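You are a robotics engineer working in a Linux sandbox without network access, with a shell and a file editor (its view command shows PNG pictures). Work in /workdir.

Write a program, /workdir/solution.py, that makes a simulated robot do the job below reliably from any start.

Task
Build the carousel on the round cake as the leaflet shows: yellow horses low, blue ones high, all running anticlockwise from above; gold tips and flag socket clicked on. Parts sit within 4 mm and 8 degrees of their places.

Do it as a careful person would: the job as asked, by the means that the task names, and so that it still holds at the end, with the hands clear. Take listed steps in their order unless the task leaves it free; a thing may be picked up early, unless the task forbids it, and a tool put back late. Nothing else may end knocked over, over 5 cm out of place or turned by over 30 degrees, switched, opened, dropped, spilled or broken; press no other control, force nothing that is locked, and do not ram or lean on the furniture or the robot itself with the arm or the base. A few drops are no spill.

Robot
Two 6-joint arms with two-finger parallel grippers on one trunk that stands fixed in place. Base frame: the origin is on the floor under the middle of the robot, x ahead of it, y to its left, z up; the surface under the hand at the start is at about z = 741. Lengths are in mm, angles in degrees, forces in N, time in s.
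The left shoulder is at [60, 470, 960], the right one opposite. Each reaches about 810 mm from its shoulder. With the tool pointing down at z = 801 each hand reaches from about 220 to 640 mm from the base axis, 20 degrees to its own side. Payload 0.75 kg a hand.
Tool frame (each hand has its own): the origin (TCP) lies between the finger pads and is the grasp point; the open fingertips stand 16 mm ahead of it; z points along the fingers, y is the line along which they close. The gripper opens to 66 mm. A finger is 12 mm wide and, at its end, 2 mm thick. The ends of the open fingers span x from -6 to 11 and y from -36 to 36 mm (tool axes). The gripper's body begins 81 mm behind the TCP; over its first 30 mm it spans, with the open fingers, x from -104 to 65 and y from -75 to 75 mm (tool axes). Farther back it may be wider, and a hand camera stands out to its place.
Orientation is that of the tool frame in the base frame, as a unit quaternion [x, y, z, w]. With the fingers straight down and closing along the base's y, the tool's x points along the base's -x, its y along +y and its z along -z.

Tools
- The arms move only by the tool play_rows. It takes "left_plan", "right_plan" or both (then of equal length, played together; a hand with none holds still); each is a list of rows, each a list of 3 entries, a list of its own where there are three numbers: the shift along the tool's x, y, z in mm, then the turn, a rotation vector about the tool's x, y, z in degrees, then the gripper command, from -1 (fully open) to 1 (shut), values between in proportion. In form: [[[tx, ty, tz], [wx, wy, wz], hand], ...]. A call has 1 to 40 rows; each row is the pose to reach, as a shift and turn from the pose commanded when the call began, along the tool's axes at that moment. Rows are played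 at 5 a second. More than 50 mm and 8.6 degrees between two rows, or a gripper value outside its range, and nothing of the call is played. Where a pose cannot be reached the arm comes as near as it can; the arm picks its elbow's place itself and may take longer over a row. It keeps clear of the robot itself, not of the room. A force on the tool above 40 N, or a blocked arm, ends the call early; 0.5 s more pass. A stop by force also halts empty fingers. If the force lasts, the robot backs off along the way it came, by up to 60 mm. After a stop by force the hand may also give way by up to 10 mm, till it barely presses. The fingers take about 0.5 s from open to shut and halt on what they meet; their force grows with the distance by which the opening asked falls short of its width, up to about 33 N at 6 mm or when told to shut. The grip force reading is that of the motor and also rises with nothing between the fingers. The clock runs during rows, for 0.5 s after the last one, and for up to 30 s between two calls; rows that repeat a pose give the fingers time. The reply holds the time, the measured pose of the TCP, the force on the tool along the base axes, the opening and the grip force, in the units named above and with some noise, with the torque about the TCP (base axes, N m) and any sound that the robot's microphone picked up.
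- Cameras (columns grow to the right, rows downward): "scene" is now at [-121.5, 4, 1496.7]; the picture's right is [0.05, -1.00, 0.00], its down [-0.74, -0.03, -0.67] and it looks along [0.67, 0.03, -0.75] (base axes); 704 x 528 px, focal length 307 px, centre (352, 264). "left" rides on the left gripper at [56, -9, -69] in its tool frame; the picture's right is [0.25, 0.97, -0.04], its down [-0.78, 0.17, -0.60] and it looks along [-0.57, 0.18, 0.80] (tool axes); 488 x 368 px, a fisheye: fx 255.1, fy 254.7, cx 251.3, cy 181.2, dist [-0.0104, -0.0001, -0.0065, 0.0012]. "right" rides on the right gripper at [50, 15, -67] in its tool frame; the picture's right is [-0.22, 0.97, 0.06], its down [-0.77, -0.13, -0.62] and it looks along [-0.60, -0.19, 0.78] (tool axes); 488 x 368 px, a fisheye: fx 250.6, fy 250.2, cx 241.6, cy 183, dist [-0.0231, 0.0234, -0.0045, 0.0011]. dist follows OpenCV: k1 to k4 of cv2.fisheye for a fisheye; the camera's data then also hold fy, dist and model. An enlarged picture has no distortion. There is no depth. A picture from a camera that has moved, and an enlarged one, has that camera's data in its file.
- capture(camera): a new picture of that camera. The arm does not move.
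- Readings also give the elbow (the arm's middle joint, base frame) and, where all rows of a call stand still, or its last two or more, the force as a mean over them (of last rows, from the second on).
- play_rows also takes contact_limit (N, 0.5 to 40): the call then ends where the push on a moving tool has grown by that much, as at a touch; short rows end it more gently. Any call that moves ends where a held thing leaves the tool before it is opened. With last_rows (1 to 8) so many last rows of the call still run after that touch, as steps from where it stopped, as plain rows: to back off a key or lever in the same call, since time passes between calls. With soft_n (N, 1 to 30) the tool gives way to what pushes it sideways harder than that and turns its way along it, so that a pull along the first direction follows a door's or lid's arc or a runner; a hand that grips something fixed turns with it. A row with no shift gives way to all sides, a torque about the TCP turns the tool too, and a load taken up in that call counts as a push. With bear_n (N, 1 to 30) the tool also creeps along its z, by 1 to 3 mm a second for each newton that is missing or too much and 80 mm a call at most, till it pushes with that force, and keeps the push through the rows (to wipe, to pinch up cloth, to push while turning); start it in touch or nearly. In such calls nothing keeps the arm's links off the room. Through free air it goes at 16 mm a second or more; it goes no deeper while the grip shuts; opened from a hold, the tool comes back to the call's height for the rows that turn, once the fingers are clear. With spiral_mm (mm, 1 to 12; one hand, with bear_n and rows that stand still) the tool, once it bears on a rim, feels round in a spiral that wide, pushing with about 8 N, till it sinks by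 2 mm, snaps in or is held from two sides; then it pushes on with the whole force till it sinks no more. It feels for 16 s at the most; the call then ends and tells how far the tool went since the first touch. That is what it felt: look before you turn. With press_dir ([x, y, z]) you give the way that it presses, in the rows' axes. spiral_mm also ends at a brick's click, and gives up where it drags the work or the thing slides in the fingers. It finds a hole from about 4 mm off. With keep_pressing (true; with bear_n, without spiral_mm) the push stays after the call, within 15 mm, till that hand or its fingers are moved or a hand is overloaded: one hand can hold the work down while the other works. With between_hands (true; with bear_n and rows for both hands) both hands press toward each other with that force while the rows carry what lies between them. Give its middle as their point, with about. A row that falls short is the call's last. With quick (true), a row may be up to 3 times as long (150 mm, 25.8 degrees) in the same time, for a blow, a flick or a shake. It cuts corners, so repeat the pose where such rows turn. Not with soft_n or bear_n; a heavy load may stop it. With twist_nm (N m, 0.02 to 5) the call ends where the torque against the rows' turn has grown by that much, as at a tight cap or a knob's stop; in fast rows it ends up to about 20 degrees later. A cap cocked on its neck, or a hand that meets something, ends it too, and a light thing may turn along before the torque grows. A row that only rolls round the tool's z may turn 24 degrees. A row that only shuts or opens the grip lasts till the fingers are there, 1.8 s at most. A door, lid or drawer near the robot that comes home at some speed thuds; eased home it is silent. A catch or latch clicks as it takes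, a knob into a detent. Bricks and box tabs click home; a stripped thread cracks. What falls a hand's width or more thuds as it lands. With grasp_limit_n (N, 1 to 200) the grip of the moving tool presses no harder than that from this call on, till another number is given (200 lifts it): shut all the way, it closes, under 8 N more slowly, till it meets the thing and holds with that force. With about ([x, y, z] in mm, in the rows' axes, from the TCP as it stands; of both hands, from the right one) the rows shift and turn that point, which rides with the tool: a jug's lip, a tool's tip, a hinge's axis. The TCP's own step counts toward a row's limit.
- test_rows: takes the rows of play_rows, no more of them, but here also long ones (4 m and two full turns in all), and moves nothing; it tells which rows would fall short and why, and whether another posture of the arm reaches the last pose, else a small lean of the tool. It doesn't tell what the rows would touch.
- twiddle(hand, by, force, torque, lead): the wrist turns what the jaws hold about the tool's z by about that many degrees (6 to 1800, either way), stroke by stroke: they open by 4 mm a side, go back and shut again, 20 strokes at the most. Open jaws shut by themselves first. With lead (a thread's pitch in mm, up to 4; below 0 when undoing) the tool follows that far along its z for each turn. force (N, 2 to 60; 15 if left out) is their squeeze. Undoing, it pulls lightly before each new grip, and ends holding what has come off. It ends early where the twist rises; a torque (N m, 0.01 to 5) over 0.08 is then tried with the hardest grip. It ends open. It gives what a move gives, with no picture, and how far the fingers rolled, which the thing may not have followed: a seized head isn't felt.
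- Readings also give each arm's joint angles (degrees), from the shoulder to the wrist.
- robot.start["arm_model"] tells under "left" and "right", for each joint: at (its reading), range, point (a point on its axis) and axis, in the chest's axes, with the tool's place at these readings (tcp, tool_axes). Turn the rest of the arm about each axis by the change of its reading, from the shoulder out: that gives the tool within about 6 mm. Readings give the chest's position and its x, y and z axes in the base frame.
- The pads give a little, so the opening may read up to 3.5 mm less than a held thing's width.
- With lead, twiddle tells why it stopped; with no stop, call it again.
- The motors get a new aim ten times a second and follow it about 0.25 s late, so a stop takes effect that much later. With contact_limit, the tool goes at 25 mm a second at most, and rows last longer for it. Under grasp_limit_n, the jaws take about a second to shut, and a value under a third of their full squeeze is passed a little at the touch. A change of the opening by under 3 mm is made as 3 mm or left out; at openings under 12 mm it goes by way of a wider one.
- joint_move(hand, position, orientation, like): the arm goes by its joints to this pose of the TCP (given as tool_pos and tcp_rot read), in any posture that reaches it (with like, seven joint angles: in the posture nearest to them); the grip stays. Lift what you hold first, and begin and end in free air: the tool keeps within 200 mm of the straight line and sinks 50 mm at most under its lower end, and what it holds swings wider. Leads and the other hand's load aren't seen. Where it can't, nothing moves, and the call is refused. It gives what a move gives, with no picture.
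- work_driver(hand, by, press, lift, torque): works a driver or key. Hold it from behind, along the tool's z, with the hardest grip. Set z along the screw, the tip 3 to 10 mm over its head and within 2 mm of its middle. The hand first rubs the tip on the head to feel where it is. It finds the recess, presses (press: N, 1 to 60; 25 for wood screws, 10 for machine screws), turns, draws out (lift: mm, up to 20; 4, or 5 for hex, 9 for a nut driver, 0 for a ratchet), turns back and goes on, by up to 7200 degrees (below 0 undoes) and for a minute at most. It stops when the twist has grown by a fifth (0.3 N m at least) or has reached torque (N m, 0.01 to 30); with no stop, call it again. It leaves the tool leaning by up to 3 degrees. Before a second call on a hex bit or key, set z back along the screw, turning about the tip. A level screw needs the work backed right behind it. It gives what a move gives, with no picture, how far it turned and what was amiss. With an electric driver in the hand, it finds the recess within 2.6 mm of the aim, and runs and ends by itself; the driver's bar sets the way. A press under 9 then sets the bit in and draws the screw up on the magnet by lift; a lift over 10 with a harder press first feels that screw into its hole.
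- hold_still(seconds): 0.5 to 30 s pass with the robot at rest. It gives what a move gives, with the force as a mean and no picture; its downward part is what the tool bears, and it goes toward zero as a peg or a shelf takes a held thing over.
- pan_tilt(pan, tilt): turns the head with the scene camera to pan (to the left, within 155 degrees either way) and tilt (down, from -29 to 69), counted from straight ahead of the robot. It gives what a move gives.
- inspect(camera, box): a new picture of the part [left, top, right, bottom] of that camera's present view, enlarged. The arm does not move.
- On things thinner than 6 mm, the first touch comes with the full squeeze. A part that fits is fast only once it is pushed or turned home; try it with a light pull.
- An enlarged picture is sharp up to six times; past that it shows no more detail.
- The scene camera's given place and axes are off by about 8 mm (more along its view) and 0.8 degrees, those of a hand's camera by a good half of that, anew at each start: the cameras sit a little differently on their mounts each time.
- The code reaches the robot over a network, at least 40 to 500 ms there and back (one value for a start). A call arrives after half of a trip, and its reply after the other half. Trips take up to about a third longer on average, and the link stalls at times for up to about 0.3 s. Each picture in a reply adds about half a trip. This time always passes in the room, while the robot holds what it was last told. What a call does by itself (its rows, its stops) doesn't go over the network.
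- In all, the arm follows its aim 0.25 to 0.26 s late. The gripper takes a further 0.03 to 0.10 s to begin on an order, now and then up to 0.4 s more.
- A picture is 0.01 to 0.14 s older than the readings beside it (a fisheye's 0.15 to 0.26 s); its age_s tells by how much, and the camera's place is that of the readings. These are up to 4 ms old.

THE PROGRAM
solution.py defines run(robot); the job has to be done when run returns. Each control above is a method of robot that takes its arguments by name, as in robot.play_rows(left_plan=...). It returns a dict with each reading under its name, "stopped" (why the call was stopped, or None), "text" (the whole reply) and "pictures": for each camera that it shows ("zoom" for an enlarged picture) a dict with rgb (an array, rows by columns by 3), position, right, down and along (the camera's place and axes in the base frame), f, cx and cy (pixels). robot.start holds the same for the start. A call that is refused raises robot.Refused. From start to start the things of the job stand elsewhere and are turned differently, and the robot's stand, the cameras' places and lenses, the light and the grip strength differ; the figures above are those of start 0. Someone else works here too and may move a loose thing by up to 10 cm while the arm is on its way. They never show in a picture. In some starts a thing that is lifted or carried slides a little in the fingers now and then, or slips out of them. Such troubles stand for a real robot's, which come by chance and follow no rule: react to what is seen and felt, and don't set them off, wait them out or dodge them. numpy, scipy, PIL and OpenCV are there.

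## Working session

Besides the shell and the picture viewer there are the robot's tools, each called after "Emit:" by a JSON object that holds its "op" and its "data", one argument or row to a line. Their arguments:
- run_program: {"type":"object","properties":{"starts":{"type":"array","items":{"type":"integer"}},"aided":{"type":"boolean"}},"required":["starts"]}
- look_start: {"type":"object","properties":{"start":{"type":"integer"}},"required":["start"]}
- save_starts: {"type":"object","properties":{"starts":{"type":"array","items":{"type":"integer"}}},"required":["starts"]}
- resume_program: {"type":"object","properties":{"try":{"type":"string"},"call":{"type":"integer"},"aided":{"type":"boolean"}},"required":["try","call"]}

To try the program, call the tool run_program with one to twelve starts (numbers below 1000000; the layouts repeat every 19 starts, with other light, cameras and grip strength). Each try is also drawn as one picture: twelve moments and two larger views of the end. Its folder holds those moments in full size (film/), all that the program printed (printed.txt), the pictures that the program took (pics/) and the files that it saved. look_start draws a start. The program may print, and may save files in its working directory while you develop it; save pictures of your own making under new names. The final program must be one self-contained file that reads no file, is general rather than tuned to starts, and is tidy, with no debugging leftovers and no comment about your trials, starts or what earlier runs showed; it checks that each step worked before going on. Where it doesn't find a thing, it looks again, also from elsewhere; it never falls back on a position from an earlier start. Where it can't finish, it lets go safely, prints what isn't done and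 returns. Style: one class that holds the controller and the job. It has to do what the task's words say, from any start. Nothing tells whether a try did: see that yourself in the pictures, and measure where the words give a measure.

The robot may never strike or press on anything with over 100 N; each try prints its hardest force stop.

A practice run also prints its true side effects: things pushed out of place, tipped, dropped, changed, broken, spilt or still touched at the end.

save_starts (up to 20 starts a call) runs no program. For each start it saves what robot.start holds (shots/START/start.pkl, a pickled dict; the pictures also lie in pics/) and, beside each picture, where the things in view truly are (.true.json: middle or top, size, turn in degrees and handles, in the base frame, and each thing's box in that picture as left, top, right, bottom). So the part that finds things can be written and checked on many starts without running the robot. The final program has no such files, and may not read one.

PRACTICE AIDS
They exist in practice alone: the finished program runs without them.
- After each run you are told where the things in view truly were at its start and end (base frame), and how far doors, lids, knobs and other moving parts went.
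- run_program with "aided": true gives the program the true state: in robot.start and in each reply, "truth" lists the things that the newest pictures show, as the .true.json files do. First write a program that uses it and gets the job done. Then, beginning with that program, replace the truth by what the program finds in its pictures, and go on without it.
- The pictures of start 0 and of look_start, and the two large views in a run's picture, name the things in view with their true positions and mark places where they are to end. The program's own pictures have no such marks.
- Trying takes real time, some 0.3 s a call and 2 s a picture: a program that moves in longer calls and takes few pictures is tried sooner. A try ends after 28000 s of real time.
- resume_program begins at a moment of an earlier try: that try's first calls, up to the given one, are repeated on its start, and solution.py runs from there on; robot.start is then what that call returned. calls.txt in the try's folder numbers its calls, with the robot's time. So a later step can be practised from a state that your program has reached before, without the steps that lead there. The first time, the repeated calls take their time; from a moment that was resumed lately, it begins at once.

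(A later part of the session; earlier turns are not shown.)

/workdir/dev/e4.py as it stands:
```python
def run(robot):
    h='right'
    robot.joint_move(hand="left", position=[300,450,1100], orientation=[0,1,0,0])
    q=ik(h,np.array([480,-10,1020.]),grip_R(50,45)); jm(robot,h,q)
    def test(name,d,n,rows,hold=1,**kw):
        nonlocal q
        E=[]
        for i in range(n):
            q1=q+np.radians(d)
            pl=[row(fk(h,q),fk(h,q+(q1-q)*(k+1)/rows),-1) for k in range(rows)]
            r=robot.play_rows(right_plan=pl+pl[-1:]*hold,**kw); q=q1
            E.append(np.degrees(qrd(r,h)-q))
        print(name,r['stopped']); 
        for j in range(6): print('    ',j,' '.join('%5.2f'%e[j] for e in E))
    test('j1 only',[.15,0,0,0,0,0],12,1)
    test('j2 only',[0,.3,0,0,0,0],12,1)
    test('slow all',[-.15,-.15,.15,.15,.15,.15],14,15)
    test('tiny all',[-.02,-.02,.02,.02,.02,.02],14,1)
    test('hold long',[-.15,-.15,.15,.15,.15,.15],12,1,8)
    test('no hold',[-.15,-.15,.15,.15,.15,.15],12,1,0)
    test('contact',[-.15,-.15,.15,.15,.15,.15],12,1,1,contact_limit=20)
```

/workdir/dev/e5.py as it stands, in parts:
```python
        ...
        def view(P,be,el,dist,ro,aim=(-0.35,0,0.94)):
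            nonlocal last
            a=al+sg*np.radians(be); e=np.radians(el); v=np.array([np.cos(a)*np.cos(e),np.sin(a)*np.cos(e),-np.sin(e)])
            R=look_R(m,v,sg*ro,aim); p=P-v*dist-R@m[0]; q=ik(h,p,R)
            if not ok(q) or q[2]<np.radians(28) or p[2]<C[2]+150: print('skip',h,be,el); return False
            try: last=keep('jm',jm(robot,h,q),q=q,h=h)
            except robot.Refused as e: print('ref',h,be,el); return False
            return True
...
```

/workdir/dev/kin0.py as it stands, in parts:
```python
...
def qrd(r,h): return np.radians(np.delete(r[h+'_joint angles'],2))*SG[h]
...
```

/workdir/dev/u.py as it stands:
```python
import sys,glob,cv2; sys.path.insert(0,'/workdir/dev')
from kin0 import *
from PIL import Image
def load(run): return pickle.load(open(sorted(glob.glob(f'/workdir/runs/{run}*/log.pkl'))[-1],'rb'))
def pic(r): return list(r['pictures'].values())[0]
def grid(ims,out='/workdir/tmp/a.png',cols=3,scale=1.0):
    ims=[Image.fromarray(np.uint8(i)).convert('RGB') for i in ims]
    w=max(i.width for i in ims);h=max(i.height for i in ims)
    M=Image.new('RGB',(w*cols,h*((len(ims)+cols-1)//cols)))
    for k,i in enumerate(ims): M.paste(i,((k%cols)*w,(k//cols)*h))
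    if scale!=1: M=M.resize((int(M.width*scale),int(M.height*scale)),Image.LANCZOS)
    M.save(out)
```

View /workdir/tmp/a.png

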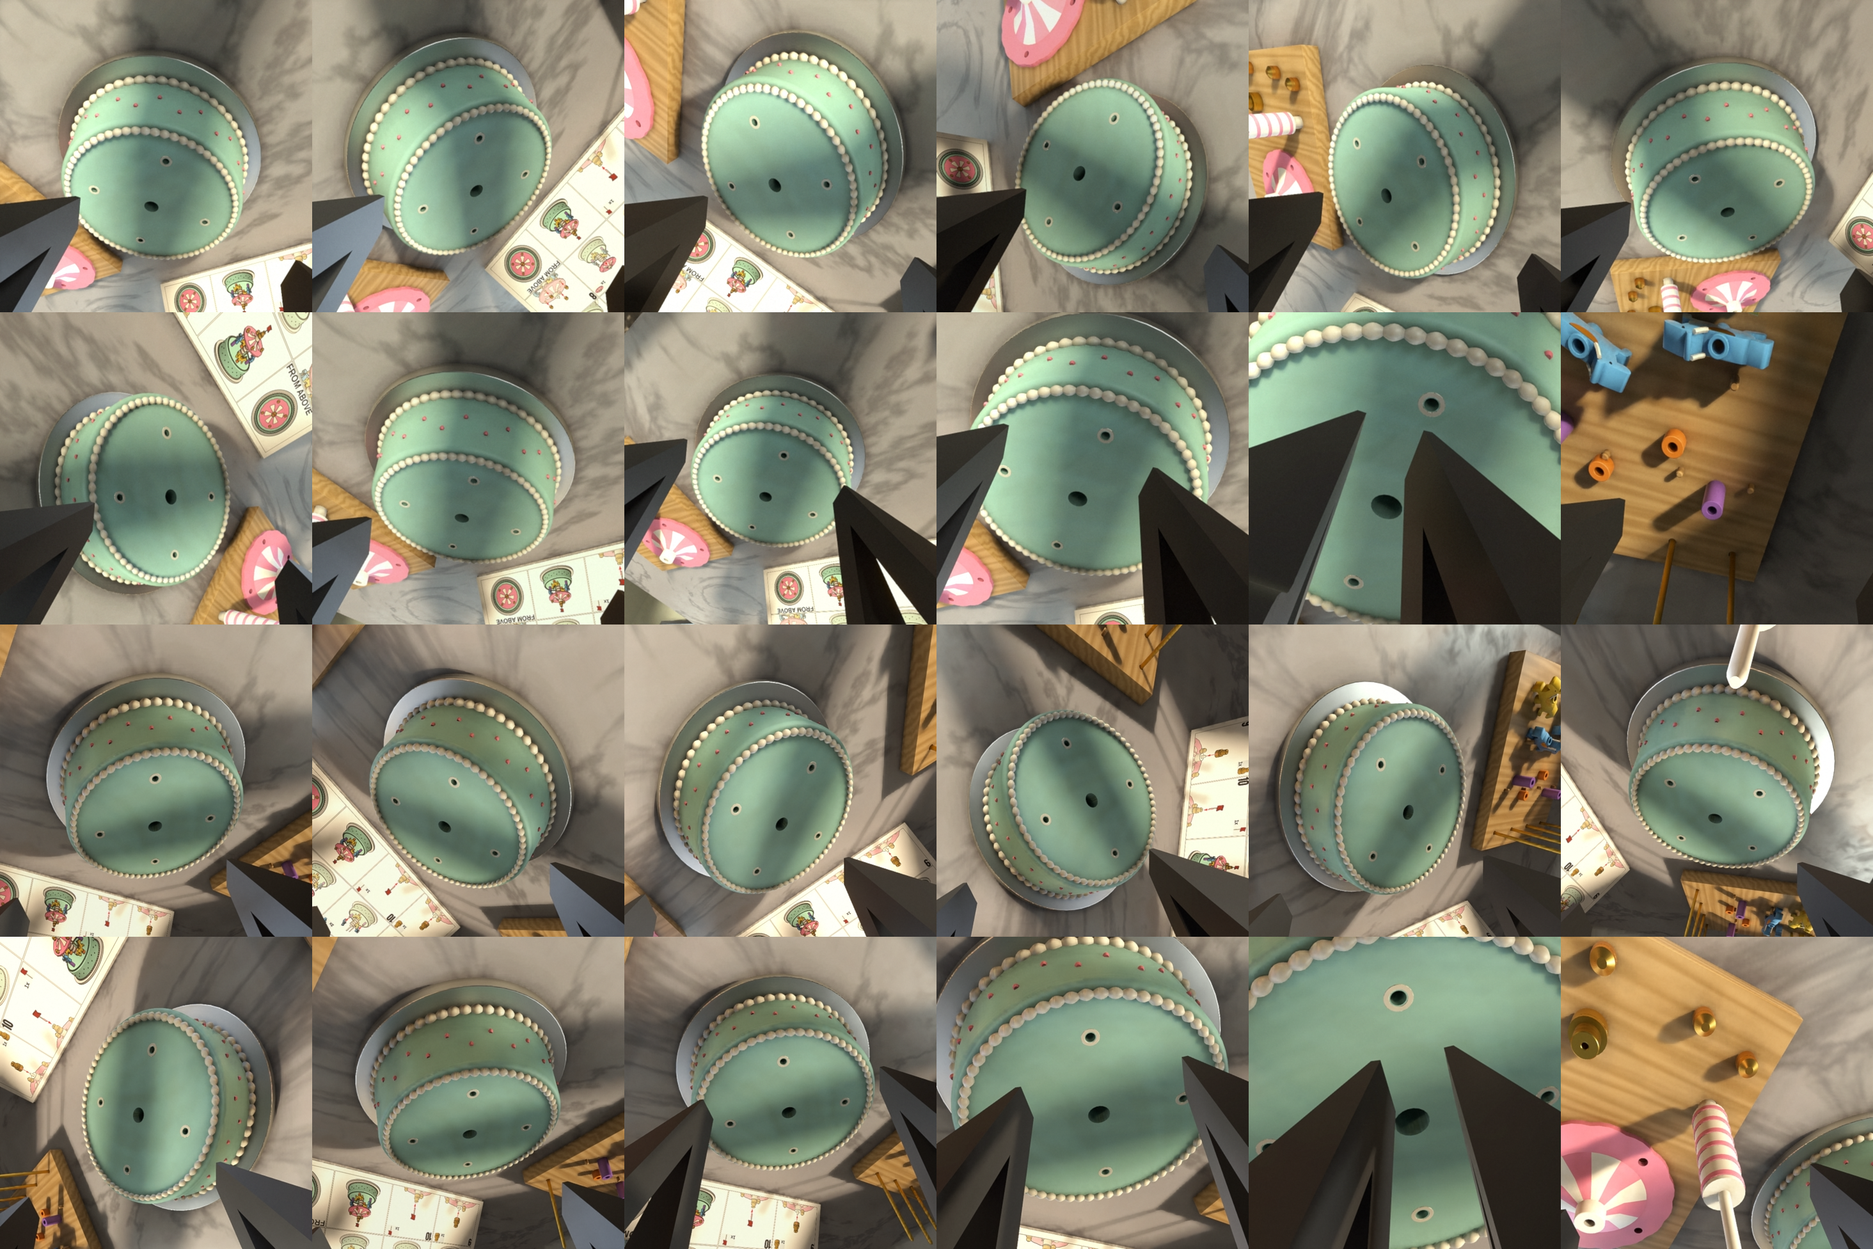

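```bash
cd /workdir/dev && python -c "
from u import *
L=load('007_start0')
print([(i,t) for i,(t,r,k) in enumerate(L) if r.get('pictures')])
ims=[pic(r)['rgb'][::-1,::-1] for t,r,k in L if r.get('pictures') and t!='start']
grid(ims,cols=6,scale=0.66)
for t in L[0][1]['truth']: print({k:v for k,v in t.items() if k!='box'})
"
```

```text
[(0, 'start'), (3, 'stepz'), (5, 'stepz'), (7, 'stepz'), (9, 'stepz'), (11, 'stepz'), (13, 'stepz'), (15, 'stepz'), (17, 'stepz'), (19, 'stepz'), (21, 'stepz'), (23, 'stepz'), (25, 'stepz'), (27, 'stepz'), (29, 'stepz'), (31, 'stepz'), (33, 'stepz'), (35, 'stepz'), (37, 'stepz'), (39, 'stepz'), (41, 'stepz'), (43, 'stepz'), (45, 'stepz'), (47, 'stepz'), (49, 'stepz'), (51, 'stepz'), (53, 'stepz'), (55, 'stepz'), (57, 'stepz'), (59, 'stepz'), (61, 'stepz'), (63, 'stepz'), (65, 'stepz'), (67, 'stepz'), (69, 'stepz'), (71, 'stepz'), (73, 'stepz'), (75, 'stepz'), (77, 'stepz'), (79, 'stepz'), (81, 'stepz'), (84, 'tips'), (85, 'socket'), (86, 'flag'), (87, 'canopy'), (89, 'tips'), (90, 'socket'), (91, 'flag'), (92, 'canopy'), (93, 'column'), (97, 'horse'), (98, 'horse'), (99, 'spacer'), (103, 'horse'), (104, 'horse'), (105, 'spacer'), (109, 'poletop')]
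{'name': 'round mint cake', 'centre': [489.0, 93.0, 779.0], 'size': [232.0, 232.0, 77.0], 'yaw': 83.0, 'tilt': 0, 'foot_top_z': [741.0, 818.0]}
{'name': 'striped column', 'centre': [442.0, -189.0, 836.0], 'size': [27.0, 27.0, 180.0], 'yaw': 117.0, 'tilt': 0, 'foot_top_z': [746.0, 926.0]}
{'name': 'carousel pole', 'centre': [512.0, 506.0, 818.0], 'size': [6.0, 6.0, 143.0], 'yaw': -80.0, 'tilt': 2, 'foot_top_z': [746.0, 889.0]}
{'name': 'short spacer', 'centre': [466.0, 427.0, 772.0], 'size': [16.0, 16.0, 13.0], 'yaw': -29.0, 'tilt': 0, 'foot_top_z': [765.0, 779.0]}
{'name': 'sugar horse', 'centre': [395.0, 431.0, 788.0], 'size': [62.0, 12.0, 44.0], 'yaw': 153.0, 'tilt': 0, 'foot_top_z': [765.0, 810.0]}
{'name': 'carousel pole', 'centre': [523.0, 446.0, 818.0], 'size': [6.0, 6.0, 143.0], 'yaw': -80.0, 'tilt': 3, 'foot_top_z': [746.0, 889.0]}
{'name': 'tall spacer', 'centre': [466.0, 486.0, 782.0], 'size': [16.0, 16.0, 32.0], 'yaw': 106.0, 'tilt': 0, 'foot_top_z': [765.0, 798.0]}
{'name': 'sugar horse', 'centre': [318.0, 433.0, 788.0], 'size': [62.0, 12.0, 44.0], 'yaw': 75.0, 'tilt': 0, 'foot_top_z': [765.0, 810.0]}
{'name': 'carousel pole', 'centre': [533.0, 390.0, 818.0], 'size': [6.0, 6.0, 143.0], 'yaw': -80.0, 'tilt': 3, 'foot_top_z': [746.0, 889.0]}
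{'name': 'short spacer', 'centre': [442.0, 383.0, 772.0], 'size': [16.0, 16.0, 13.0], 'yaw': 142.0, 'tilt': 0, 'foot_top_z': [765.0, 779.0]}
{'name': 'sugar horse', 'centre': [337.0, 332.0, 788.0], 'size': [62.0, 12.0, 44.0], 'yaw': -50.0, 'tilt': 0, 'foot_top_z': [765.0, 810.0]}
{'name': 'carousel pole', 'centre': [537.0, 337.0, 818.0], 'size': [6.0, 6.0, 143.0], 'yaw': -80.0, 'tilt': 3, 'foot_top_z': [746.0, 889.0]}
{'name': 'tall spacer', 'centre': [456.0, 323.0, 782.0], 'size': [16.0, 16.0, 32.0], 'yaw': 118.0, 'tilt': 0, 'foot_top_z': [765.0, 798.0]}
{'name': 'sugar horse', 'centre': [395.0, 324.0, 788.0], 'size': [62.0, 12.0, 44.0], 'yaw': -50.0, 'tilt': 0, 'foot_top_z': [765.0, 810.0]}
{'name': 'carousel canopy', 'centre': [571.0, -260.0, 786.0], 'size': [152.0, 152.0, 42.0], 'yaw': 77.0, 'tilt': 0, 'foot_top_z': [765.0, 807.0]}
{'name': 'sugar flag', 'centre': [457.0, -354.0, 773.0], 'size': [22.0, 5.0, 53.0], 'yaw': -85.0, 'tilt': 3, 'foot_top_z': [746.0, 800.0]}
```

View /workdir/tmp/a.png

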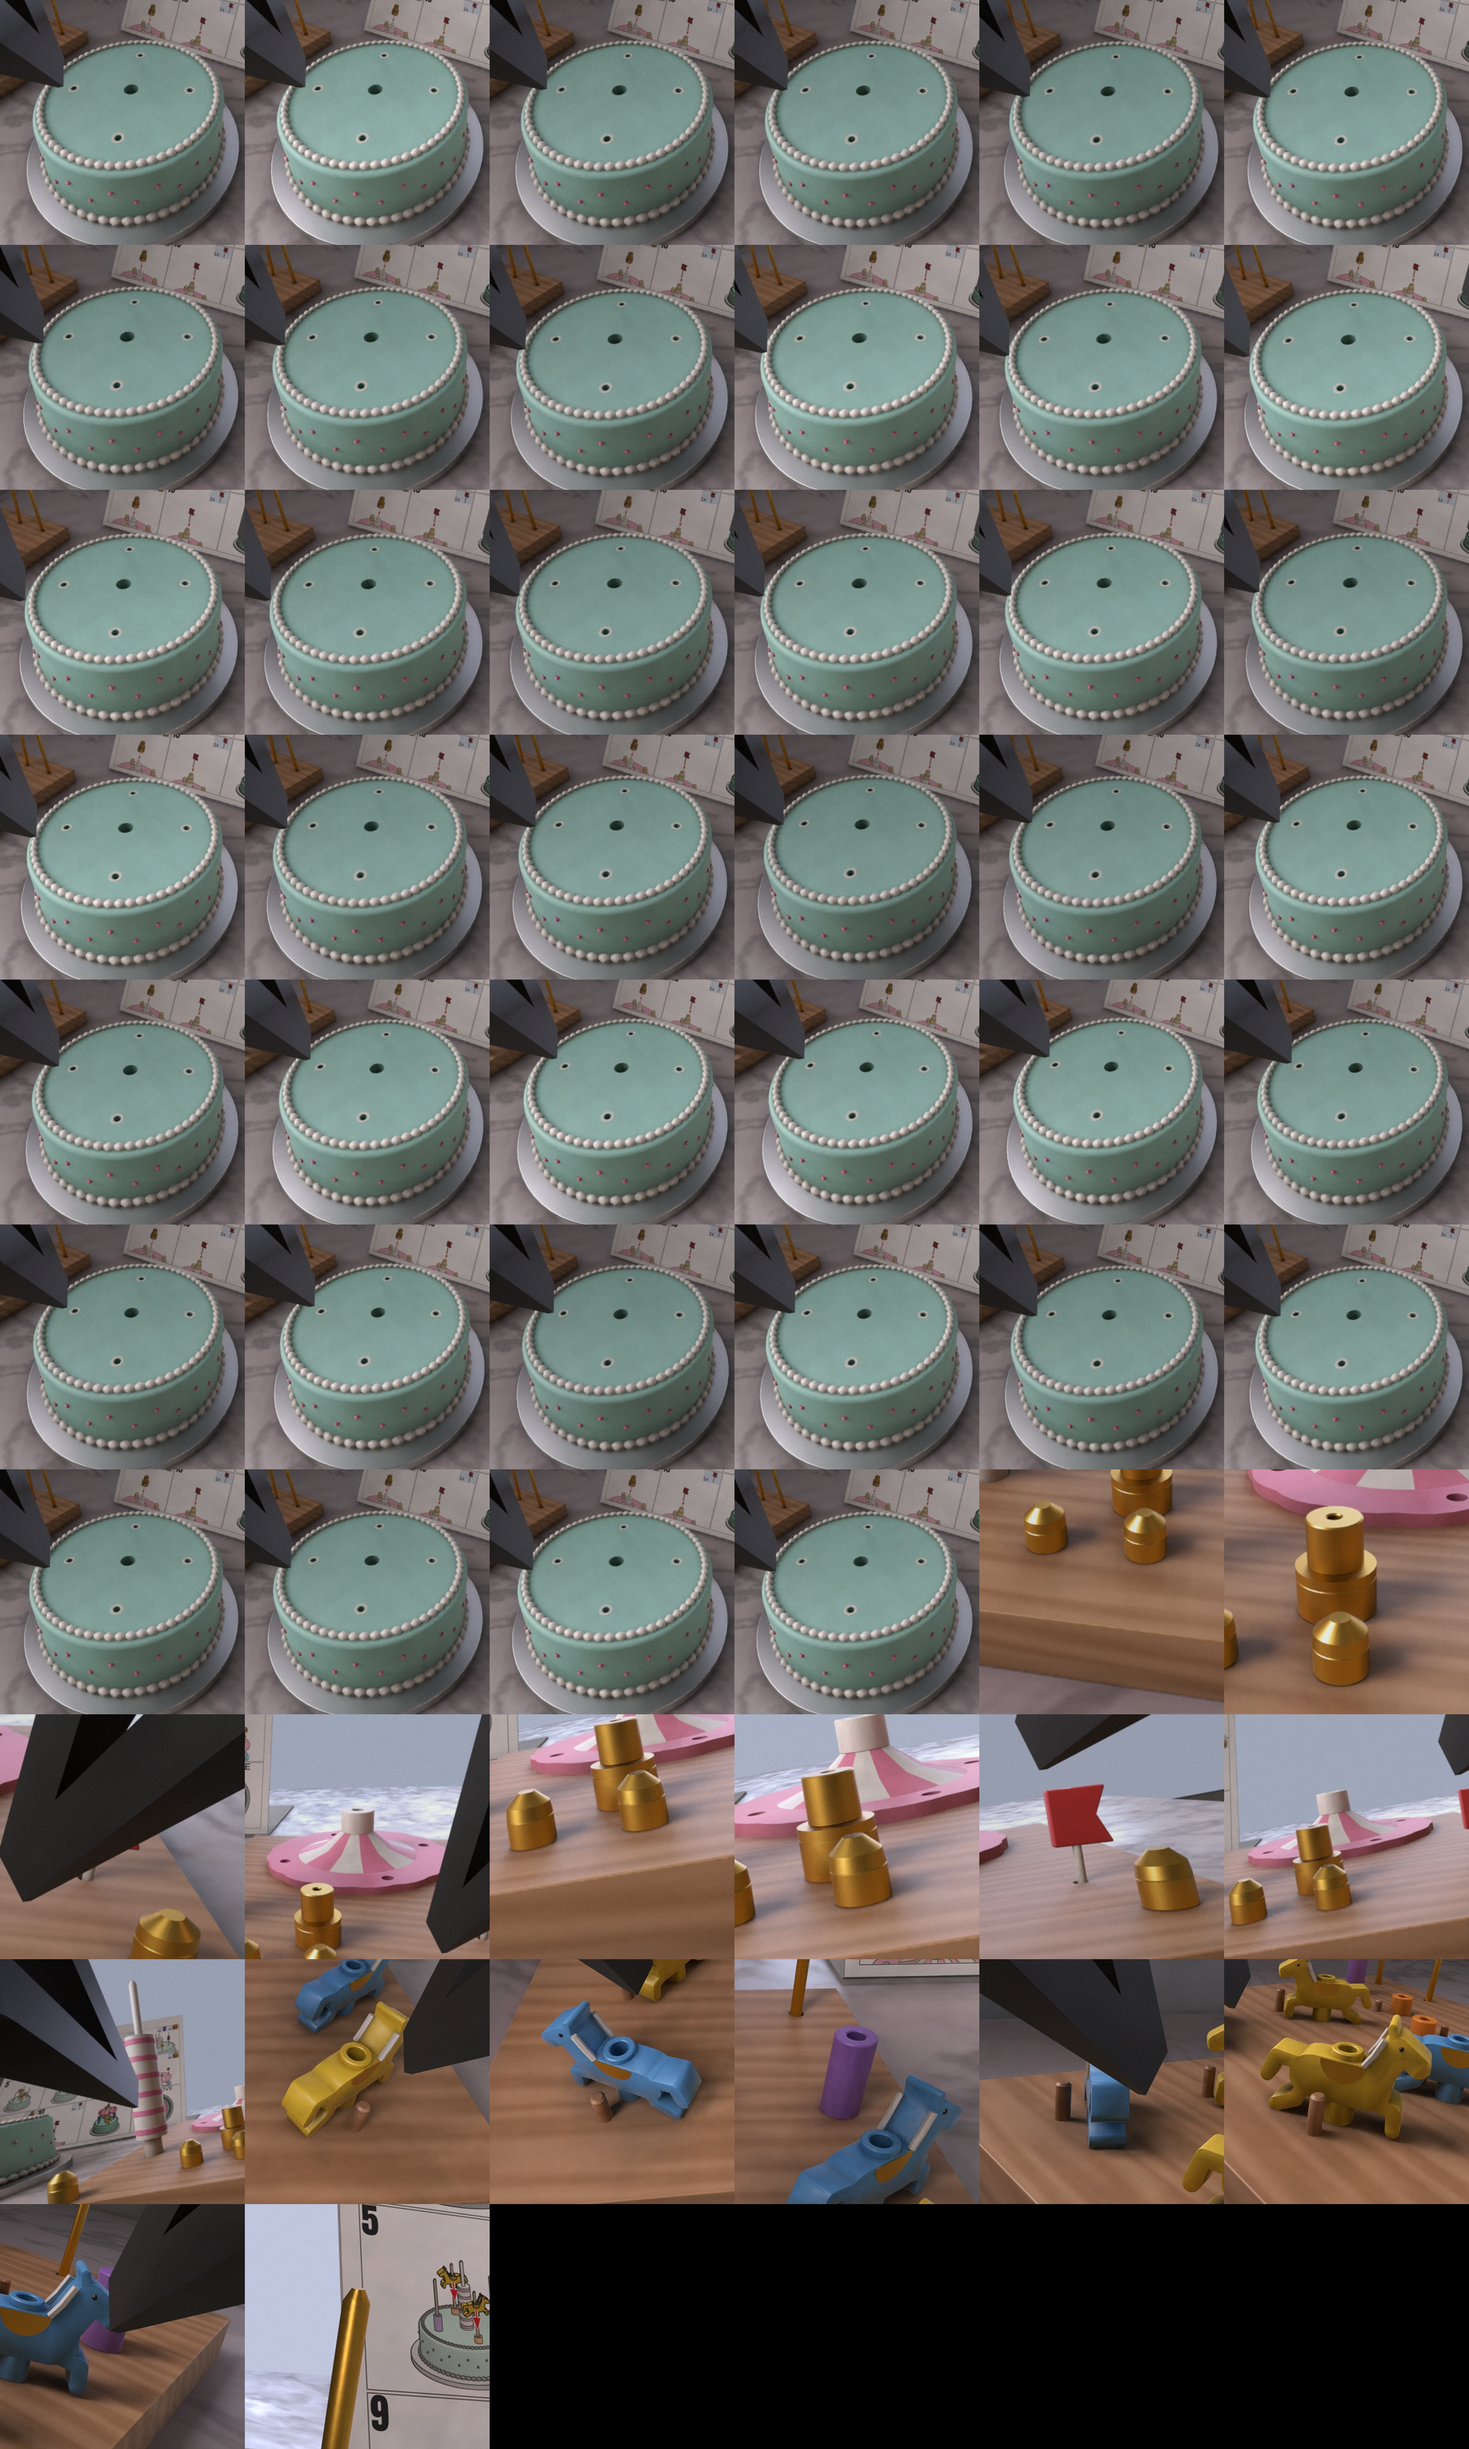

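```bash
mkdir -p /workdir/src && cd /workdir/src && cat > a_geom.py <<'E'
"""Builds the carousel on the cake with two soft arms, guided by their cameras."""
from itertools import product
from types import SimpleNamespace as Record

import cv2
import numpy as np
from numpy.linalg import inv, norm
from scipy import ndimage
from scipy.optimize import least_squares
from scipy.spatial import ConvexHull
from scipy.spatial.transform import Rotation

# ---------------------------------------------------------------- poses (4 x 4; mm, degrees)

UP = np.array([0.0, 0.0, 1.0])


def pose(axes=np.eye(3), place=(0, 0, 0)):
    T = np.eye(4)
    T[:3, :3], T[:3, 3] = axes, place
    return T


def shift(x=0.0, y=0.0, z=0.0):
    return pose(place=(x, y, z))


def turn(axis, angle):
    i, j = {"x": (1, 2), "y": (2, 0), "z": (0, 1)}[axis]
    c, s = np.cos(np.radians(angle)), np.sin(np.radians(angle))
    T = np.eye(4)
    T[i, i], T[i, j], T[j, i], T[j, j] = c, -s, s, c
    return T


def apply(T, points):
    return np.asarray(points, float) @ T[:3, :3].T + T[:3, 3]


def nudged(T, step):
    """T shifted by step[:3] and turned about its own origin by step[3:], in the outer frame."""
    return pose(Rotation.from_rotvec(step[3:], degrees=True).as_matrix() @ T[:3, :3], T[:3, 3] + step[:3])


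def difference(A, B):
    """The step that nudges B onto A."""
    return np.r_[A[:3, 3] - B[:3, 3], Rotation.from_matrix(A[:3, :3] @ B[:3, :3].T).as_rotvec(degrees=True)]


def unit(v):
    return v / (norm(v, axis=-1, keepdims=True) + 1e-12)


def frame(z, x):
    """The rotation whose z axis is z and whose x axis is nearest to x."""
    z = unit(np.asarray(z, float))
    y = unit(np.cross(z, x))
    return pose(np.column_stack([np.cross(y, z), y, z]))


def bearing(v):
    return np.degrees(np.arctan2(v[1], v[0]))


def wrapped(angle, period=360):
    return (angle + period / 2) % period - period / 2


def circle(radius, z, angles):
    a = np.radians(angles)
    return np.stack(np.broadcast_arrays(radius * np.cos(a), radius * np.sin(a), z), -1)


# ---------------------------------------------------------------- the arms

HANDS = ("left", "right")
SHOULDER = {"left": np.array([60, 470, 960.0]), "right": np.array([60, -470, 960.0])}
JOINT_SIGN = {"left": np.array([-1, 1, 1, -1, 1, -1.0]), "right": np.ones(6)}
UPPER_ARM, FOREARM, WRIST_TO_TCP, ELBOW_BEND = 305.85, 300.0, 199.75, 11.227
JOINT_LOW = np.array([-120, -85, 24, -165, 10, -170])
JOINT_HIGH = np.array([120, 67, 165, 165, 121, 170])
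PARKED = np.array([0, -35, 110, 0, 100, 0.0])


def links(hand, q):
    """The frames at the shoulder, the elbow, the wrist and the TCP."""
    shoulder = shift(*SHOULDER[hand]) @ turn("z", q[0])
    elbow = shoulder @ turn("y", q[1] + ELBOW_BEND) @ shift(z=UPPER_ARM) @ turn("y", q[2] - ELBOW_BEND)
    wrist = elbow @ shift(z=FOREARM) @ turn("z", q[3])
    return shoulder, elbow, wrist, wrist @ turn("y", q[4]) @ shift(z=WRIST_TO_TCP) @ turn("z", q[5])


def tool_pose(hand, q):
    return links(hand, q)[3]


def jacobian(hand, q):
    """The tool's step for one degree of each joint."""
    shoulder, elbow, wrist, tool = links(hand, q)
    joints = [(shoulder, 2), (shoulder, 1), (elbow, 1), (wrist, 2), (wrist, 1), (tool, 2)]
    axes = np.array([T[:3, i] for T, i in joints])
    levers = np.array([tool[:3, 3] - T[:3, 3] for T, _ in joints])
    return np.c_[np.radians(np.cross(axes, levers)), axes].T


def joints_for(hand, T):
    """The joint angles for a tool pose; beyond its reach the arm is stretched out."""
    w = T[:3, 3] - T[:3, 2] * WRIST_TO_TCP - SHOULDER[hand]
    fold = np.arccos(np.clip((w @ w - UPPER_ARM ** 2 - FOREARM ** 2) / (2 * UPPER_ARM * FOREARM), -1, 1))
    lean = np.arctan2(np.hypot(w[0], w[1]), w[2]) - np.arctan2(FOREARM * np.sin(fold), UPPER_ARM + FOREARM * np.cos(fold))
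    M = (turn("z", bearing(w)) @ turn("y", np.degrees(lean + fold))).T @ T
    wrist = np.arctan2(M[1, 2], M[0, 2]), np.arccos(np.clip(M[2, 2], -1, 1)), np.arctan2(M[2, 1], -M[2, 0])
    return np.degrees([np.arctan2(w[1], w[0]), lean, fold, *wrist]) + [0, -ELBOW_BEND, ELBOW_BEND, 0, 0, 0]


def joint_room(q):
    """How many degrees the tightest joint is from the end of its working range."""
    return min((q - JOINT_LOW).min(), (JOINT_HIGH - q).min())


def sag(hand, q):
    """How far the arm's own weight turns each joint beyond its command."""
    shoulder, elbow, wrist, tool = links(hand, q)
    out = shoulder[:3, 0]
    upper, fore, tip = np.sin(np.radians(q[1] + ELBOW_BEND)), elbow[:3, 2] @ out, tool[:3, 2] @ out
    moment = np.cross(tool[:3, 2] - 0.2 * tool[:3, 0], -UP)
    return np.array([0, 0.85 * upper + 0.6 * fore + 0.25 * tip, 0.55 * fore + 0.15 * tip,
                     0.55 * moment @ wrist[:3, 2], 0.35 * moment @ wrist[:3, 1], 0])

E
cat ../dev/c4.py | head -40
```

```text
from u import *
def levers(q):
    Y=np.eye(3)[1]; e=ry(q[1]+BEND)@[0,0,1]; B=ry(q[1]+q[2]); W=B@rz(q[3]); R=W@ry(q[4])@rz(q[5])
    g=np.array([0,0,-1.]); V=[e,B[:,2],R[:,2],R[:,0]]
    ax=[np.eye(3)[2],Y,Y,B[:,2],W[:,1],R[:,2]]; k=[4,0,1,2,2,3]
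    return [[np.cross(v,g)@a for v in V[k[j]:]] for j,a in enumerate(ax)]
for s in ['005_start0','005_start1']:
    L=load(s)
    for h in ['left','right']:
        J=[(qrd(r,h),k['q']) for t,r,k in L if t=='jm' and k['h']==h]
        print(s,h)
        for j in range(6):
            A=[];b=[]
            for (q0,c0),(q,c) in zip(J,J[1:]):
                if abs(q[j]-q0[j])<.03: continue
                A.append(levers(q)[j]+[-np.sign(q[j]-q0[j]),1]); b.append(np.degrees(q[j]-c[j]))
            x=np.linalg.lstsq(np.array(A),np.array(b),rcond=None)[0]
            print('  ',j,x,'rms',np.std(np.array(A)@x-b).round(2))
```

```bash
cd /workdir/dev && cat > c6.py <<'E'
from u import *
exec(open('c4.py').read().split('for s in')[0])
D={j:[] for j in range(6)}
for s in range(19,38):
    L=load(('009' if s<29 else '010')+f'_start{s}')
    for hi,h in enumerate(['left','right']):
        J=[(qrd(r,h),k['q']) for t,r,k in L if t=='jm' and k['h']==h]
        for j in range(6):
            for (q0,c0),(q,c) in zip(J,J[1:]):
                if abs(q[j]-q0[j])<.05: continue
                D[j].append((s,hi,levers(q)[j]+[-np.sign(q[j]-q0[j])],np.degrees(q[j]-c[j])))
for j in range(6):
    A=np.array([d[2] for d in D[j]]);b=np.array([d[3] for d in D[j]]);S=np.array([d[0]*2+d[1] for d in D[j]])
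    x=np.linalg.lstsq(A,b,rcond=None)[0]; print(j,x,'rms',np.std(A@x-b).round(2))
    B=np.c_[A[:,:-1]@x[:-1],A[:,-1]]; o=[];rr=[]
    for s in np.unique(S):
        y=np.linalg.lstsq(B[S==s],b[S==s],rcond=None)[0]; o.append(y); rr+=list(B[S==s]@y-b[S==s])
    o=np.array(o); print('  sag',o[:16,0]);print('  fr ',o[:16,1],o[:,1].min(),o[:,1].max(),'rms',np.std(rr).round(2))
E
python c6.py
```

```text
0 [0.27] rms 0.11
  sag [0. 0. 0. 0. 0. 0. 0. 0. 0. 0. 0. 0. 0. 0. 0. 0.]
  fr  [0.3  0.22 0.19 0.22 0.28 0.26 0.29 0.21 0.3  0.32 0.26 0.22 0.29 0.31 0.25 0.24] 0.1609677681540116 0.341927546618115 rms 0.1
1 [ 0.85  0.85 -0.09  0.29  0.58] rms 0.14
  sag [0.86 0.95 1.05 0.98 0.93 1.03 0.96 0.95 1.05 0.97 1.07 1.   1.01 1.03 0.91 0.98]
  fr  [0.47 0.76 0.7  0.5  0.39 0.57 0.56 0.52 0.63 0.53 0.56 0.64 0.56 0.59 0.55 0.58] 0.38535397847056074 0.7552092669442487 rms 0.11
2 [ 0.5   0.4  -0.01  0.62] rms 0.15
  sag [1.13 1.25 1.02 0.96 0.97 0.97 0.96 1.1  0.92 1.02 0.99 1.01 0.87 0.94 1.06 0.98]
  fr  [0.63 0.88 0.67 0.55 0.62 0.59 0.69 0.66 0.6  0.68 0.68 0.6  0.59 0.58 0.64 0.59] 0.4370538054032692 0.8831062427537218 rms 0.13
3 [ 0.61 -0.1   0.24] rms 0.2
  sag [0.75 1.14 1.01 1.39 0.87 1.07 1.15 0.43 1.59 1.14 0.89 0.67 1.04 0.8  1.31 1.3 ]
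  fr  [0.2  0.18 0.22 0.27 0.34 0.18 0.29 0.23 0.2  0.34 0.26 0.25 0.36 0.15 0.21 0.36] 0.10564078599772317 0.3612682560536463 rms 0.18
4 [ 0.51 -0.01  0.17] rms 0.16
  sag [0.53 1.27 1.47 1.37 0.87 1.26 1.36 0.4  1.09 0.93 1.05 1.08 1.46 1.13 0.88 0.47]
  fr  [0.17 0.29 0.2  0.18 0.1  0.17 0.2  0.23 0.11 0.15 0.22 0.15 0.13 0.15 0.2  0.24] 0.04937233400639079 0.29185718917978326 rms 0.15
5 [0.1  0.37] rms 0.26
  sag [ 2.49  3.02  2.47  0.58 -0.62  4.4   0.22  3.27  2.04 -0.39  0.7   0.65 -3.92  3.04  2.1  -2.53]
  fr  [0.41 0.39 0.4  0.41 0.25 0.55 0.41 0.29 0.59 0.36 0.4  0.26 0.28 0.37 0.49 0.4 ] 0.12423147121019552 0.5908460894078116 rms 0.22
```

```bash
cd /workdir/dev && cat > c7.py <<'E'
from u import *
ims=[]
for s in [19,29,36,31,23,28]:
    L=load(('009' if s<29 else '010')+f'_start{s}')
    c=[pic(r) for t,r,k in L if t=='finger'][5]
    im=cv2.GaussianBlur(c['rgb'].astype(np.float32),(0,0),0.7)+4
    rg=np.log(im[...,0]/im[...,1]);bg=np.log(im[...,2]/im[...,1])
    ims+=[c['rgb'][:300],np.clip(128+rg[:300]*300,0,255),np.clip(128+bg[:300]*300,0,255)]
grid(ims,cols=6,scale=0.62)
E
python c7.py
```

```text
(no output)
```

View /workdir/tmp/a.png

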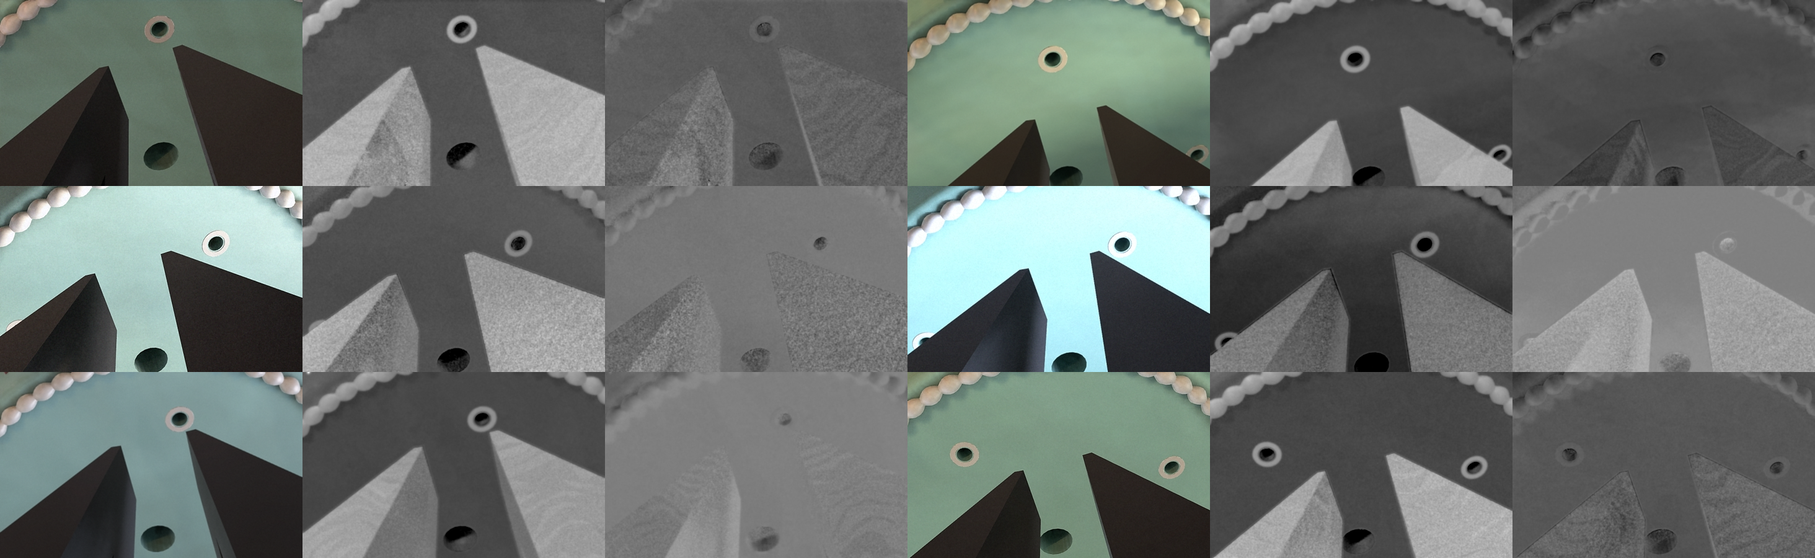

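```bash
cd /workdir/src && python - <<'E'
s=open('a_geom.py').read()
s=s.replace("0.55 * fore + 0.15 * tip,","0.55 * fore + 0.33 * tip,").replace("0.55 * moment @ wrist[:3, 2], 0.35 * moment","0.6 * moment @ wrist[:3, 2], 0.5 * moment")
s=s.replace('PARKED = ','FRICTION = np.array([0.27, 0.58, 0.62, 0.24, 0.17, 0.37])\nPARKED = ')
open('a_geom.py','w').write(s)
E
cat > b_pics.py <<'E'

# ---------------------------------------------------------------- pictures

def make_view(picture, T):
    """A pinhole picture with its camera pose, and its tones: log red/green, log blue/green, log brightness."""
    rgb = cv2.GaussianBlur(np.asarray(picture["rgb"], np.float32), (0, 0), 0.7) + 4
    log = np.log(rgb)
    tones = np.dstack([log[..., 0] - log[..., 1], log[..., 2] - log[..., 1], np.log(rgb.mean(2))])
    return Record(rgb=rgb, tones=tones, T=T, f=picture["f"], size=np.array(rgb.shape[1::-1]),
                  centre=np.array([picture["cx"], picture["cy"]]) - 0.5)


def camera_pose(picture):
    axes = np.column_stack([picture["right"], picture["down"], picture["along"]])
    return pose(Rotation.from_matrix(axes).as_matrix(), picture["position"])


def project(view, points, T=None):
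    X = apply(inv(view.T if T is None else T), points)
    return view.centre + view.f * X[..., :2] / np.maximum(X[..., 2:], 1)


def on_level(view, pixels, z):
    """The points at height z that lie behind these pixels."""
    xy = (np.asarray(pixels, float) - view.centre) / view.f
    rays = np.concatenate([xy, np.ones_like(xy[..., :1])], -1) @ view.T[:3, :3].T
    return view.T[:3, 3] + rays * (z - view.T[2, 3]) / np.minimum(rays[..., 2:], -1e-3)


def in_picture(view, pixels, border=0):
    return np.all((pixels > border) & (pixels < view.size - 1 - border), -1)


def sample(image, pixels):
    return cv2.remap(image, np.asarray(pixels, np.float32), None, cv2.INTER_LINEAR, borderMode=cv2.BORDER_REPLICATE)


def patch(reach, step):
    """A square grid of points in the x-y plane."""
    a = np.arange(-round(reach / step), round(reach / step) + 1) * step
    return np.dstack([*np.meshgrid(a, a), np.zeros((len(a), len(a)))])


def band_mean(image, inner, outer, step):
    """For every grid point, the mean over the ring between two radii around it."""
    r = norm(patch(outer + step, step), axis=2)
    kernel = np.clip((outer - r) / step + 0.5, 0, 1) * np.clip((r - inner) / step + 0.5, 0, 1)
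    return cv2.filter2D(image, -1, (kernel / kernel.sum()).astype(np.float32))


def crest(values, index):
    """Where the parabola through a peak and its two neighbours has its top, counted from the peak."""
    a, b, c = (np.take_along_axis(values, np.expand_dims(index + k, -1), -1)[..., 0] for k in (-1, 0, 1))
    return np.clip(0.5 * (c - a) / np.maximum(2 * b - a - c, 1e-9), -0.5, 0.5)


# ---------------------------------------------------------------- the cake (origin: middle of its top)

CAKE_HEIGHT, BOARD_HEIGHT, POLE_CIRCLE = 72.5, 24.5, 62.0
RINGS = circle(POLE_CIRCLE, 0.0, np.arange(4) * 90)
DOTS = circle(97.8, np.tile([-21, -34.4], 16), np.arange(32) * 11.25)


def ring_response(tones, step):
    return band_mean(tones[..., 0], 4.4, 6.3, step) - band_mean(tones[..., 0], 6.9, 8.8, step)


def find_rings(view, cake, scale):
    """The pixels of the four ringed holes, in the order of RINGS, from a rough pose of the cake."""
    grid = patch(170, 1)
    pixels = project(view, apply(cake, grid * scale))
    tones = sample(view.tones, pixels)
    dark = band_mean(tones[..., 2], 4.4, 8, 1) - band_mean(tones[..., 2], -1, 2.5, 1)
    rings = np.minimum(ring_response(tones, 1), 0.4 * dark) * in_picture(view, pixels)
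    spread = ndimage.maximum_filter(rings, 15)
    rows, columns = np.nonzero((rings == spread) & (rings > 0.06))
    strongest = np.argsort(-rings[rows, columns])[:12]
    spots = grid[rows, columns][strongest] @ [1, 1j, 0]
    best = None
    for a, b in product(spots, spots):
        if 74 < abs(b - a) < 102:
            square = np.array([a, b, b + 1j * (b - a), a + 1j * (b - a)])
            gaps = abs(square[:, None] - spots)
            cost = gaps.min(1).max() + abs(np.angle(a - square.mean())) * 6
            if gaps.min(1).max() < 14 and (best is None or cost < best[0]):
                best = cost, strongest[gaps.argmin(1)]
    return None if best is None else pixels[rows, columns][best[1]]


def find_marks(view, cake, scale):
    """The rings and pink dots that lie near where the cake's pose puts them: their model points and pixels."""
    step = 0.4
    grid = patch(14, step)
    near = norm(grid, axis=2) < 4.5
    eye = apply(inv(cake), view.T[:3, 3]) / scale
    facing = np.sum(unit(eye - DOTS) * unit(DOTS * [1, 1, 0]), 1) > 0.3
    points, pixels = [], []
    for point in np.r_[RINGS, DOTS[facing]]:
        plane = np.eye(4) if point[2] == 0 else frame(eye - point, UP)
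        T = cake @ shift(*point * scale) @ plane
        tones = sample(view.tones, project(view, apply(T, grid * scale)))
        response = ring_response(tones, step) if point[2] == 0 else (
            band_mean(tones[..., 0], -1, 2, step) - band_mean(tones[..., 0], 2.4, 4, step)) / 2
        row, column = np.unravel_index(np.argmax(response * near), near.shape)
        spot = grid[row, column] + step * np.array([crest(response[row], column), crest(response[:, column], row), 0])
        pixel = project(view, apply(T, spot * scale))
        if response[row, column] > 0.09 and norm(spot) < 4 and in_picture(view, pixel, 8):
            points.append(point)
            pixels.append(pixel)
    return np.reshape(points, (-1, 3)), np.reshape(pixels, (-1, 2))


def sight_cake(view, cake, scale):
    """The cake's marks in a picture whose camera pose is only roughly known, and the pose that they imply."""
    points, pixels = RINGS, find_rings(view, cake, scale)
    if pixels is None:
        return None

    def misfit(step):
        return (project(view, apply(nudged(cake, step), points * scale)) - pixels).ravel()

    step = np.zeros(6)
    for again in (True, True, False):
        step = least_squares(lambda s: np.r_[misfit(s) * 3, s[3:5] / 4], step, loss="soft_l1").x
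        if again:
            points, pixels = find_marks(view, nudged(cake, step), scale)
    good = norm(misfit(step).reshape(-1, 2), axis=1) < 0.7
    return Record(view=view, points=points[good], pixels=pixels[good], cake=nudged(cake, step)) if good.sum() >= 8 else None

E
cd ../dev && cat > w.py <<'E'
import sys,glob,pickle,cv2,time
from PIL import Image
for _f in sorted(glob.glob('/workdir/src/[a-y]_*.py')): exec(compile(open(_f).read(),_f,'exec'))
np.set_printoptions(precision=2,suppress=True,linewidth=200)
def load(run): return pickle.load(open(sorted(glob.glob(f'/workdir/runs/{run}/log.pkl'))[-1],'rb'))
def old(s): return load(('009' if s<29 else '010')+f'_start{s}')
def pic(r): return list(r['pictures'].values())[0]
def thing(r,name): return [t for t in r['truth'] if name in t['name']]
def grid(ims,out='/workdir/tmp/a.png',cols=3,scale=1.0):
    ims=[Image.fromarray(np.uint8(np.clip(i,0,255))).convert('RGB') for i in ims]
    w=max(i.width for i in ims);h=max(i.height for i in ims)
    M=Image.new('RGB',(w*cols,h*((len(ims)+cols-1)//cols)))
    for k,i in enumerate(ims): M.paste(i,((k%cols)*w,(k//cols)*h))
    if scale!=1: M=M.resize((int(M.width*scale),int(M.height*scale)),Image.LANCZOS)
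    M.save(out)
def qread(r,h):
    q=np.delete(r[h+'_joint angles'],2)*JOINT_SIGN[h]
    T=pose(Rotation.from_quat(r[h+'_tcp_rot']).as_matrix(),r[h+'_tool_pos'])
    W=np.array([1/.3]*3+[1/.07]*3); J=jacobian(h,q)*W[:,None]
    return q+np.linalg.solve(J.T@J+np.eye(6)/.035**2,J.T@(W*difference(T,tool_pose(h,q))))
E
cat > t1.py <<'E'
from w import *
out={}
for s in range(19,38):
    L=old(s); ck=thing(L[0][1],'cake')[0]; sc=ck['size'][0]/232
    cake=shift(*ck['centre'][:2],ck['foot_top_z'][0]+72.5*sc)@turn('z',ck['yaw']+45)
    n=[];S=[];t0=time.time()
    for t,r,k in L:
        if t in('cake','cal'):
            v=make_view(pic(r),camera_pose(pic(r))); g=sight_cake(v,cake,1.02)
            n.append(len(g.points) if g else 0)
            if g:
                v.rgb=v.tones=None; S.append((g,k.get('h'),k.get('rd')))
    print(s,n,round(time.time()-t0,1))
    st={k:v for k,v in L[0][1].items() if k!='pictures'}; st['pictures']={h:{k:v for k,v in p.items() if k!='rgb'} for h,p in L[0][1]['pictures'].items()}
    out[s]=(cake,sc,S,st)
pickle.dump(out,open('../tmp/t1.pkl','wb'))
print(st['pictures']['left'], {k:v for k,v in pic(r if r.get('pictures') else L[-2][1]).items() if k!='rgb'})
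E
python t1.py
```

```text
19 [14, 11, 13, 11, 9, 11, 12, 9, 13, 11, 13, 11, 9, 11, 12, 0, 13] 1.9
20 [12, 8, 0, 0, 0, 0, 0, 0, 0, 12, 0, 0, 0, 12, 0, 0, 0] 1.0
21 [12, 11, 13, 10, 9, 11, 12, 8, 13, 11, 0, 10, 8, 11, 13, 0, 13] 1.6
22 [13, 11, 13, 10, 9, 11, 12, 9, 13, 11, 11, 10, 8, 11, 12, 0, 13] 1.7
23 [13, 11, 12, 11, 9, 11, 11, 9, 12, 12, 12, 11, 10, 12, 12, 0, 14] 1.7
24 [13, 11, 12, 10, 8, 11, 12, 8, 14, 11, 13, 11, 9, 11, 12, 9, 13] 1.6
25 [14, 12, 12, 10, 9, 11, 12, 9, 14, 11, 12, 10, 9, 11, 12, 0, 13] 1.7
26 [13, 11, 12, 11, 8, 10, 0, 0, 13, 12, 0, 0, 0, 11, 12, 0, 0] 1.3
27 [13, 11, 13, 10, 9, 11, 13, 0, 12, 11, 13, 11, 9, 9, 10, 0, 13] 1.7
28 [13, 11, 12, 10, 8, 10, 12, 0, 13, 12, 12, 11, 10, 11, 12, 0, 13] 1.7
29 [13, 12, 12, 11, 9, 12, 12, 0, 14, 11, 12, 10, 8, 11, 13, 9, 13] 1.6
30 [13, 11, 12, 10, 9, 11, 12, 9, 13, 11, 13, 11, 9, 11, 12, 0, 13] 1.6
31 [13, 11, 12, 10, 8, 11, 12, 8, 13, 10, 12, 10, 10, 11, 12, 0, 13] 1.7
32 [13, 11, 12, 10, 8, 11, 12, 0, 13, 12, 13, 11, 0, 12, 11, 0, 13] 1.7
33 [13, 11, 13, 11, 9, 12, 12, 9, 13, 12, 13, 11, 9, 11, 12, 0, 14] 1.6
34 [14, 11, 13, 11, 8, 11, 12, 10, 13, 11, 12, 10, 9, 11, 12, 0, 14] 1.7
35 [13, 12, 12, 11, 9, 12, 13, 8, 14, 11, 13, 11, 9, 12, 12, 8, 13] 1.7
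36 [13, 11, 11, 9, 9, 9, 10, 0, 11, 11, 12, 10, 9, 0, 0, 0, 12] 1.6
37 [13, 11, 13, 10, 9, 11, 12, 0, 13, 11, 13, 10, 0, 10, 12, 8, 13] 1.7
{'position': array([ 270. ,  140.7, 1080.6]), 'right': array([-0.3 ,  0.96, -0.02]), 'down': array([0.75, 0.25, 0.61]), 'along': array([ 0.59,  0.16, -0.79]), 'f': 274.9, 'cx': 242.9, 'cy': 186.2, 'fy': 274.5, 'dist': array([-0.01,  0.  , -0.01,  0.  ]), 'model': 'fisheye', 'age_s': 0.222} {'position': array([ 258.1, -373.1, 1058.6]), 'right': array([-0.25,  0.97,  0.03]), 'down': array([0.75, 0.17, 0.64]), 'along': array([ 0.62,  0.18, -0.77]), 'f': 643.7, 'cx': 190.4, 'cy': 384.4, 'age_s': 0.173}
```

```bash
cd /workdir/dev && cat > t2.py <<'E'
from w import *
ims=[]
for s in (20,26,36):
    L=old(s); ck=thing(L[0][1],'cake')[0]; sc=ck['size'][0]/232
    cake=shift(*ck['centre'][:2],ck['foot_top_z'][0]+72.5*sc)@turn('z',ck['yaw']+45)
    C=[x for x in L if x[0]=='cal']
    for t,r,k in [C[2],C[9],C[13]]:
        v=make_view(pic(r),camera_pose(pic(r))); px=find_rings(v,cake,1.02); print(s,k['box'],pic(r)['rgb'].shape,v.f,px is None,sight_cake(v,cake,1.02) is None)
        im=pic(r)['rgb'].copy()
        for p in project(v,apply(cake,RINGS*sc)): cv2.circle(im,tuple(np.int32(p)),3,(255,0,0))
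        if px is not None:
            for p in px: cv2.circle(im,tuple(np.int32(p)),12,(0,0,255))
        ims.append(im)
grid(ims,cols=5,scale=.6)
E
python t2.py
```

```text
20 [124.55133120333068, 8.060758587178128, 330.30422455498086, 213.81365193882831] (488, 488, 3) 507.3 True True
20 [196.41047058329826, 32.90271744088572, 368.44369543457054, 204.93594229215796] (488, 488, 3) 597.9 True True
20 [187.57025651142067, 25.339863916758247, 368.06223062365416, 205.83183802899174] (488, 488, 3) 562.3 True True
26 [120.84612281023499, 25.7210330512857, 326.31992461453723, 231.19483485558794] (488, 488, 3) 530.8 False False
26 [167.18822523985958, 43.4442067159728, 342.24994573310335, 218.5059272092166] (488, 488, 3) 612.6 True True
26 [159.55069072311602, 35.401162887695136, 343.76501077684765, 219.61548294142673] (488, 488, 3) 570.2 False False
36 [147.34300688111898, 0.0, 340.9962928481499, 186.90446909416477] (488, 488, 3) 498.2 False False
36 [196.04606960693252, 29.0823496237891, 360.62586894767753, 193.66214896453414] (488, 488, 3) 569.2 False False
36 [186.62544163534562, 21.588552426237484, 359.42106379499455, 194.38417458588646] (488, 488, 3) 534.6 True True
```

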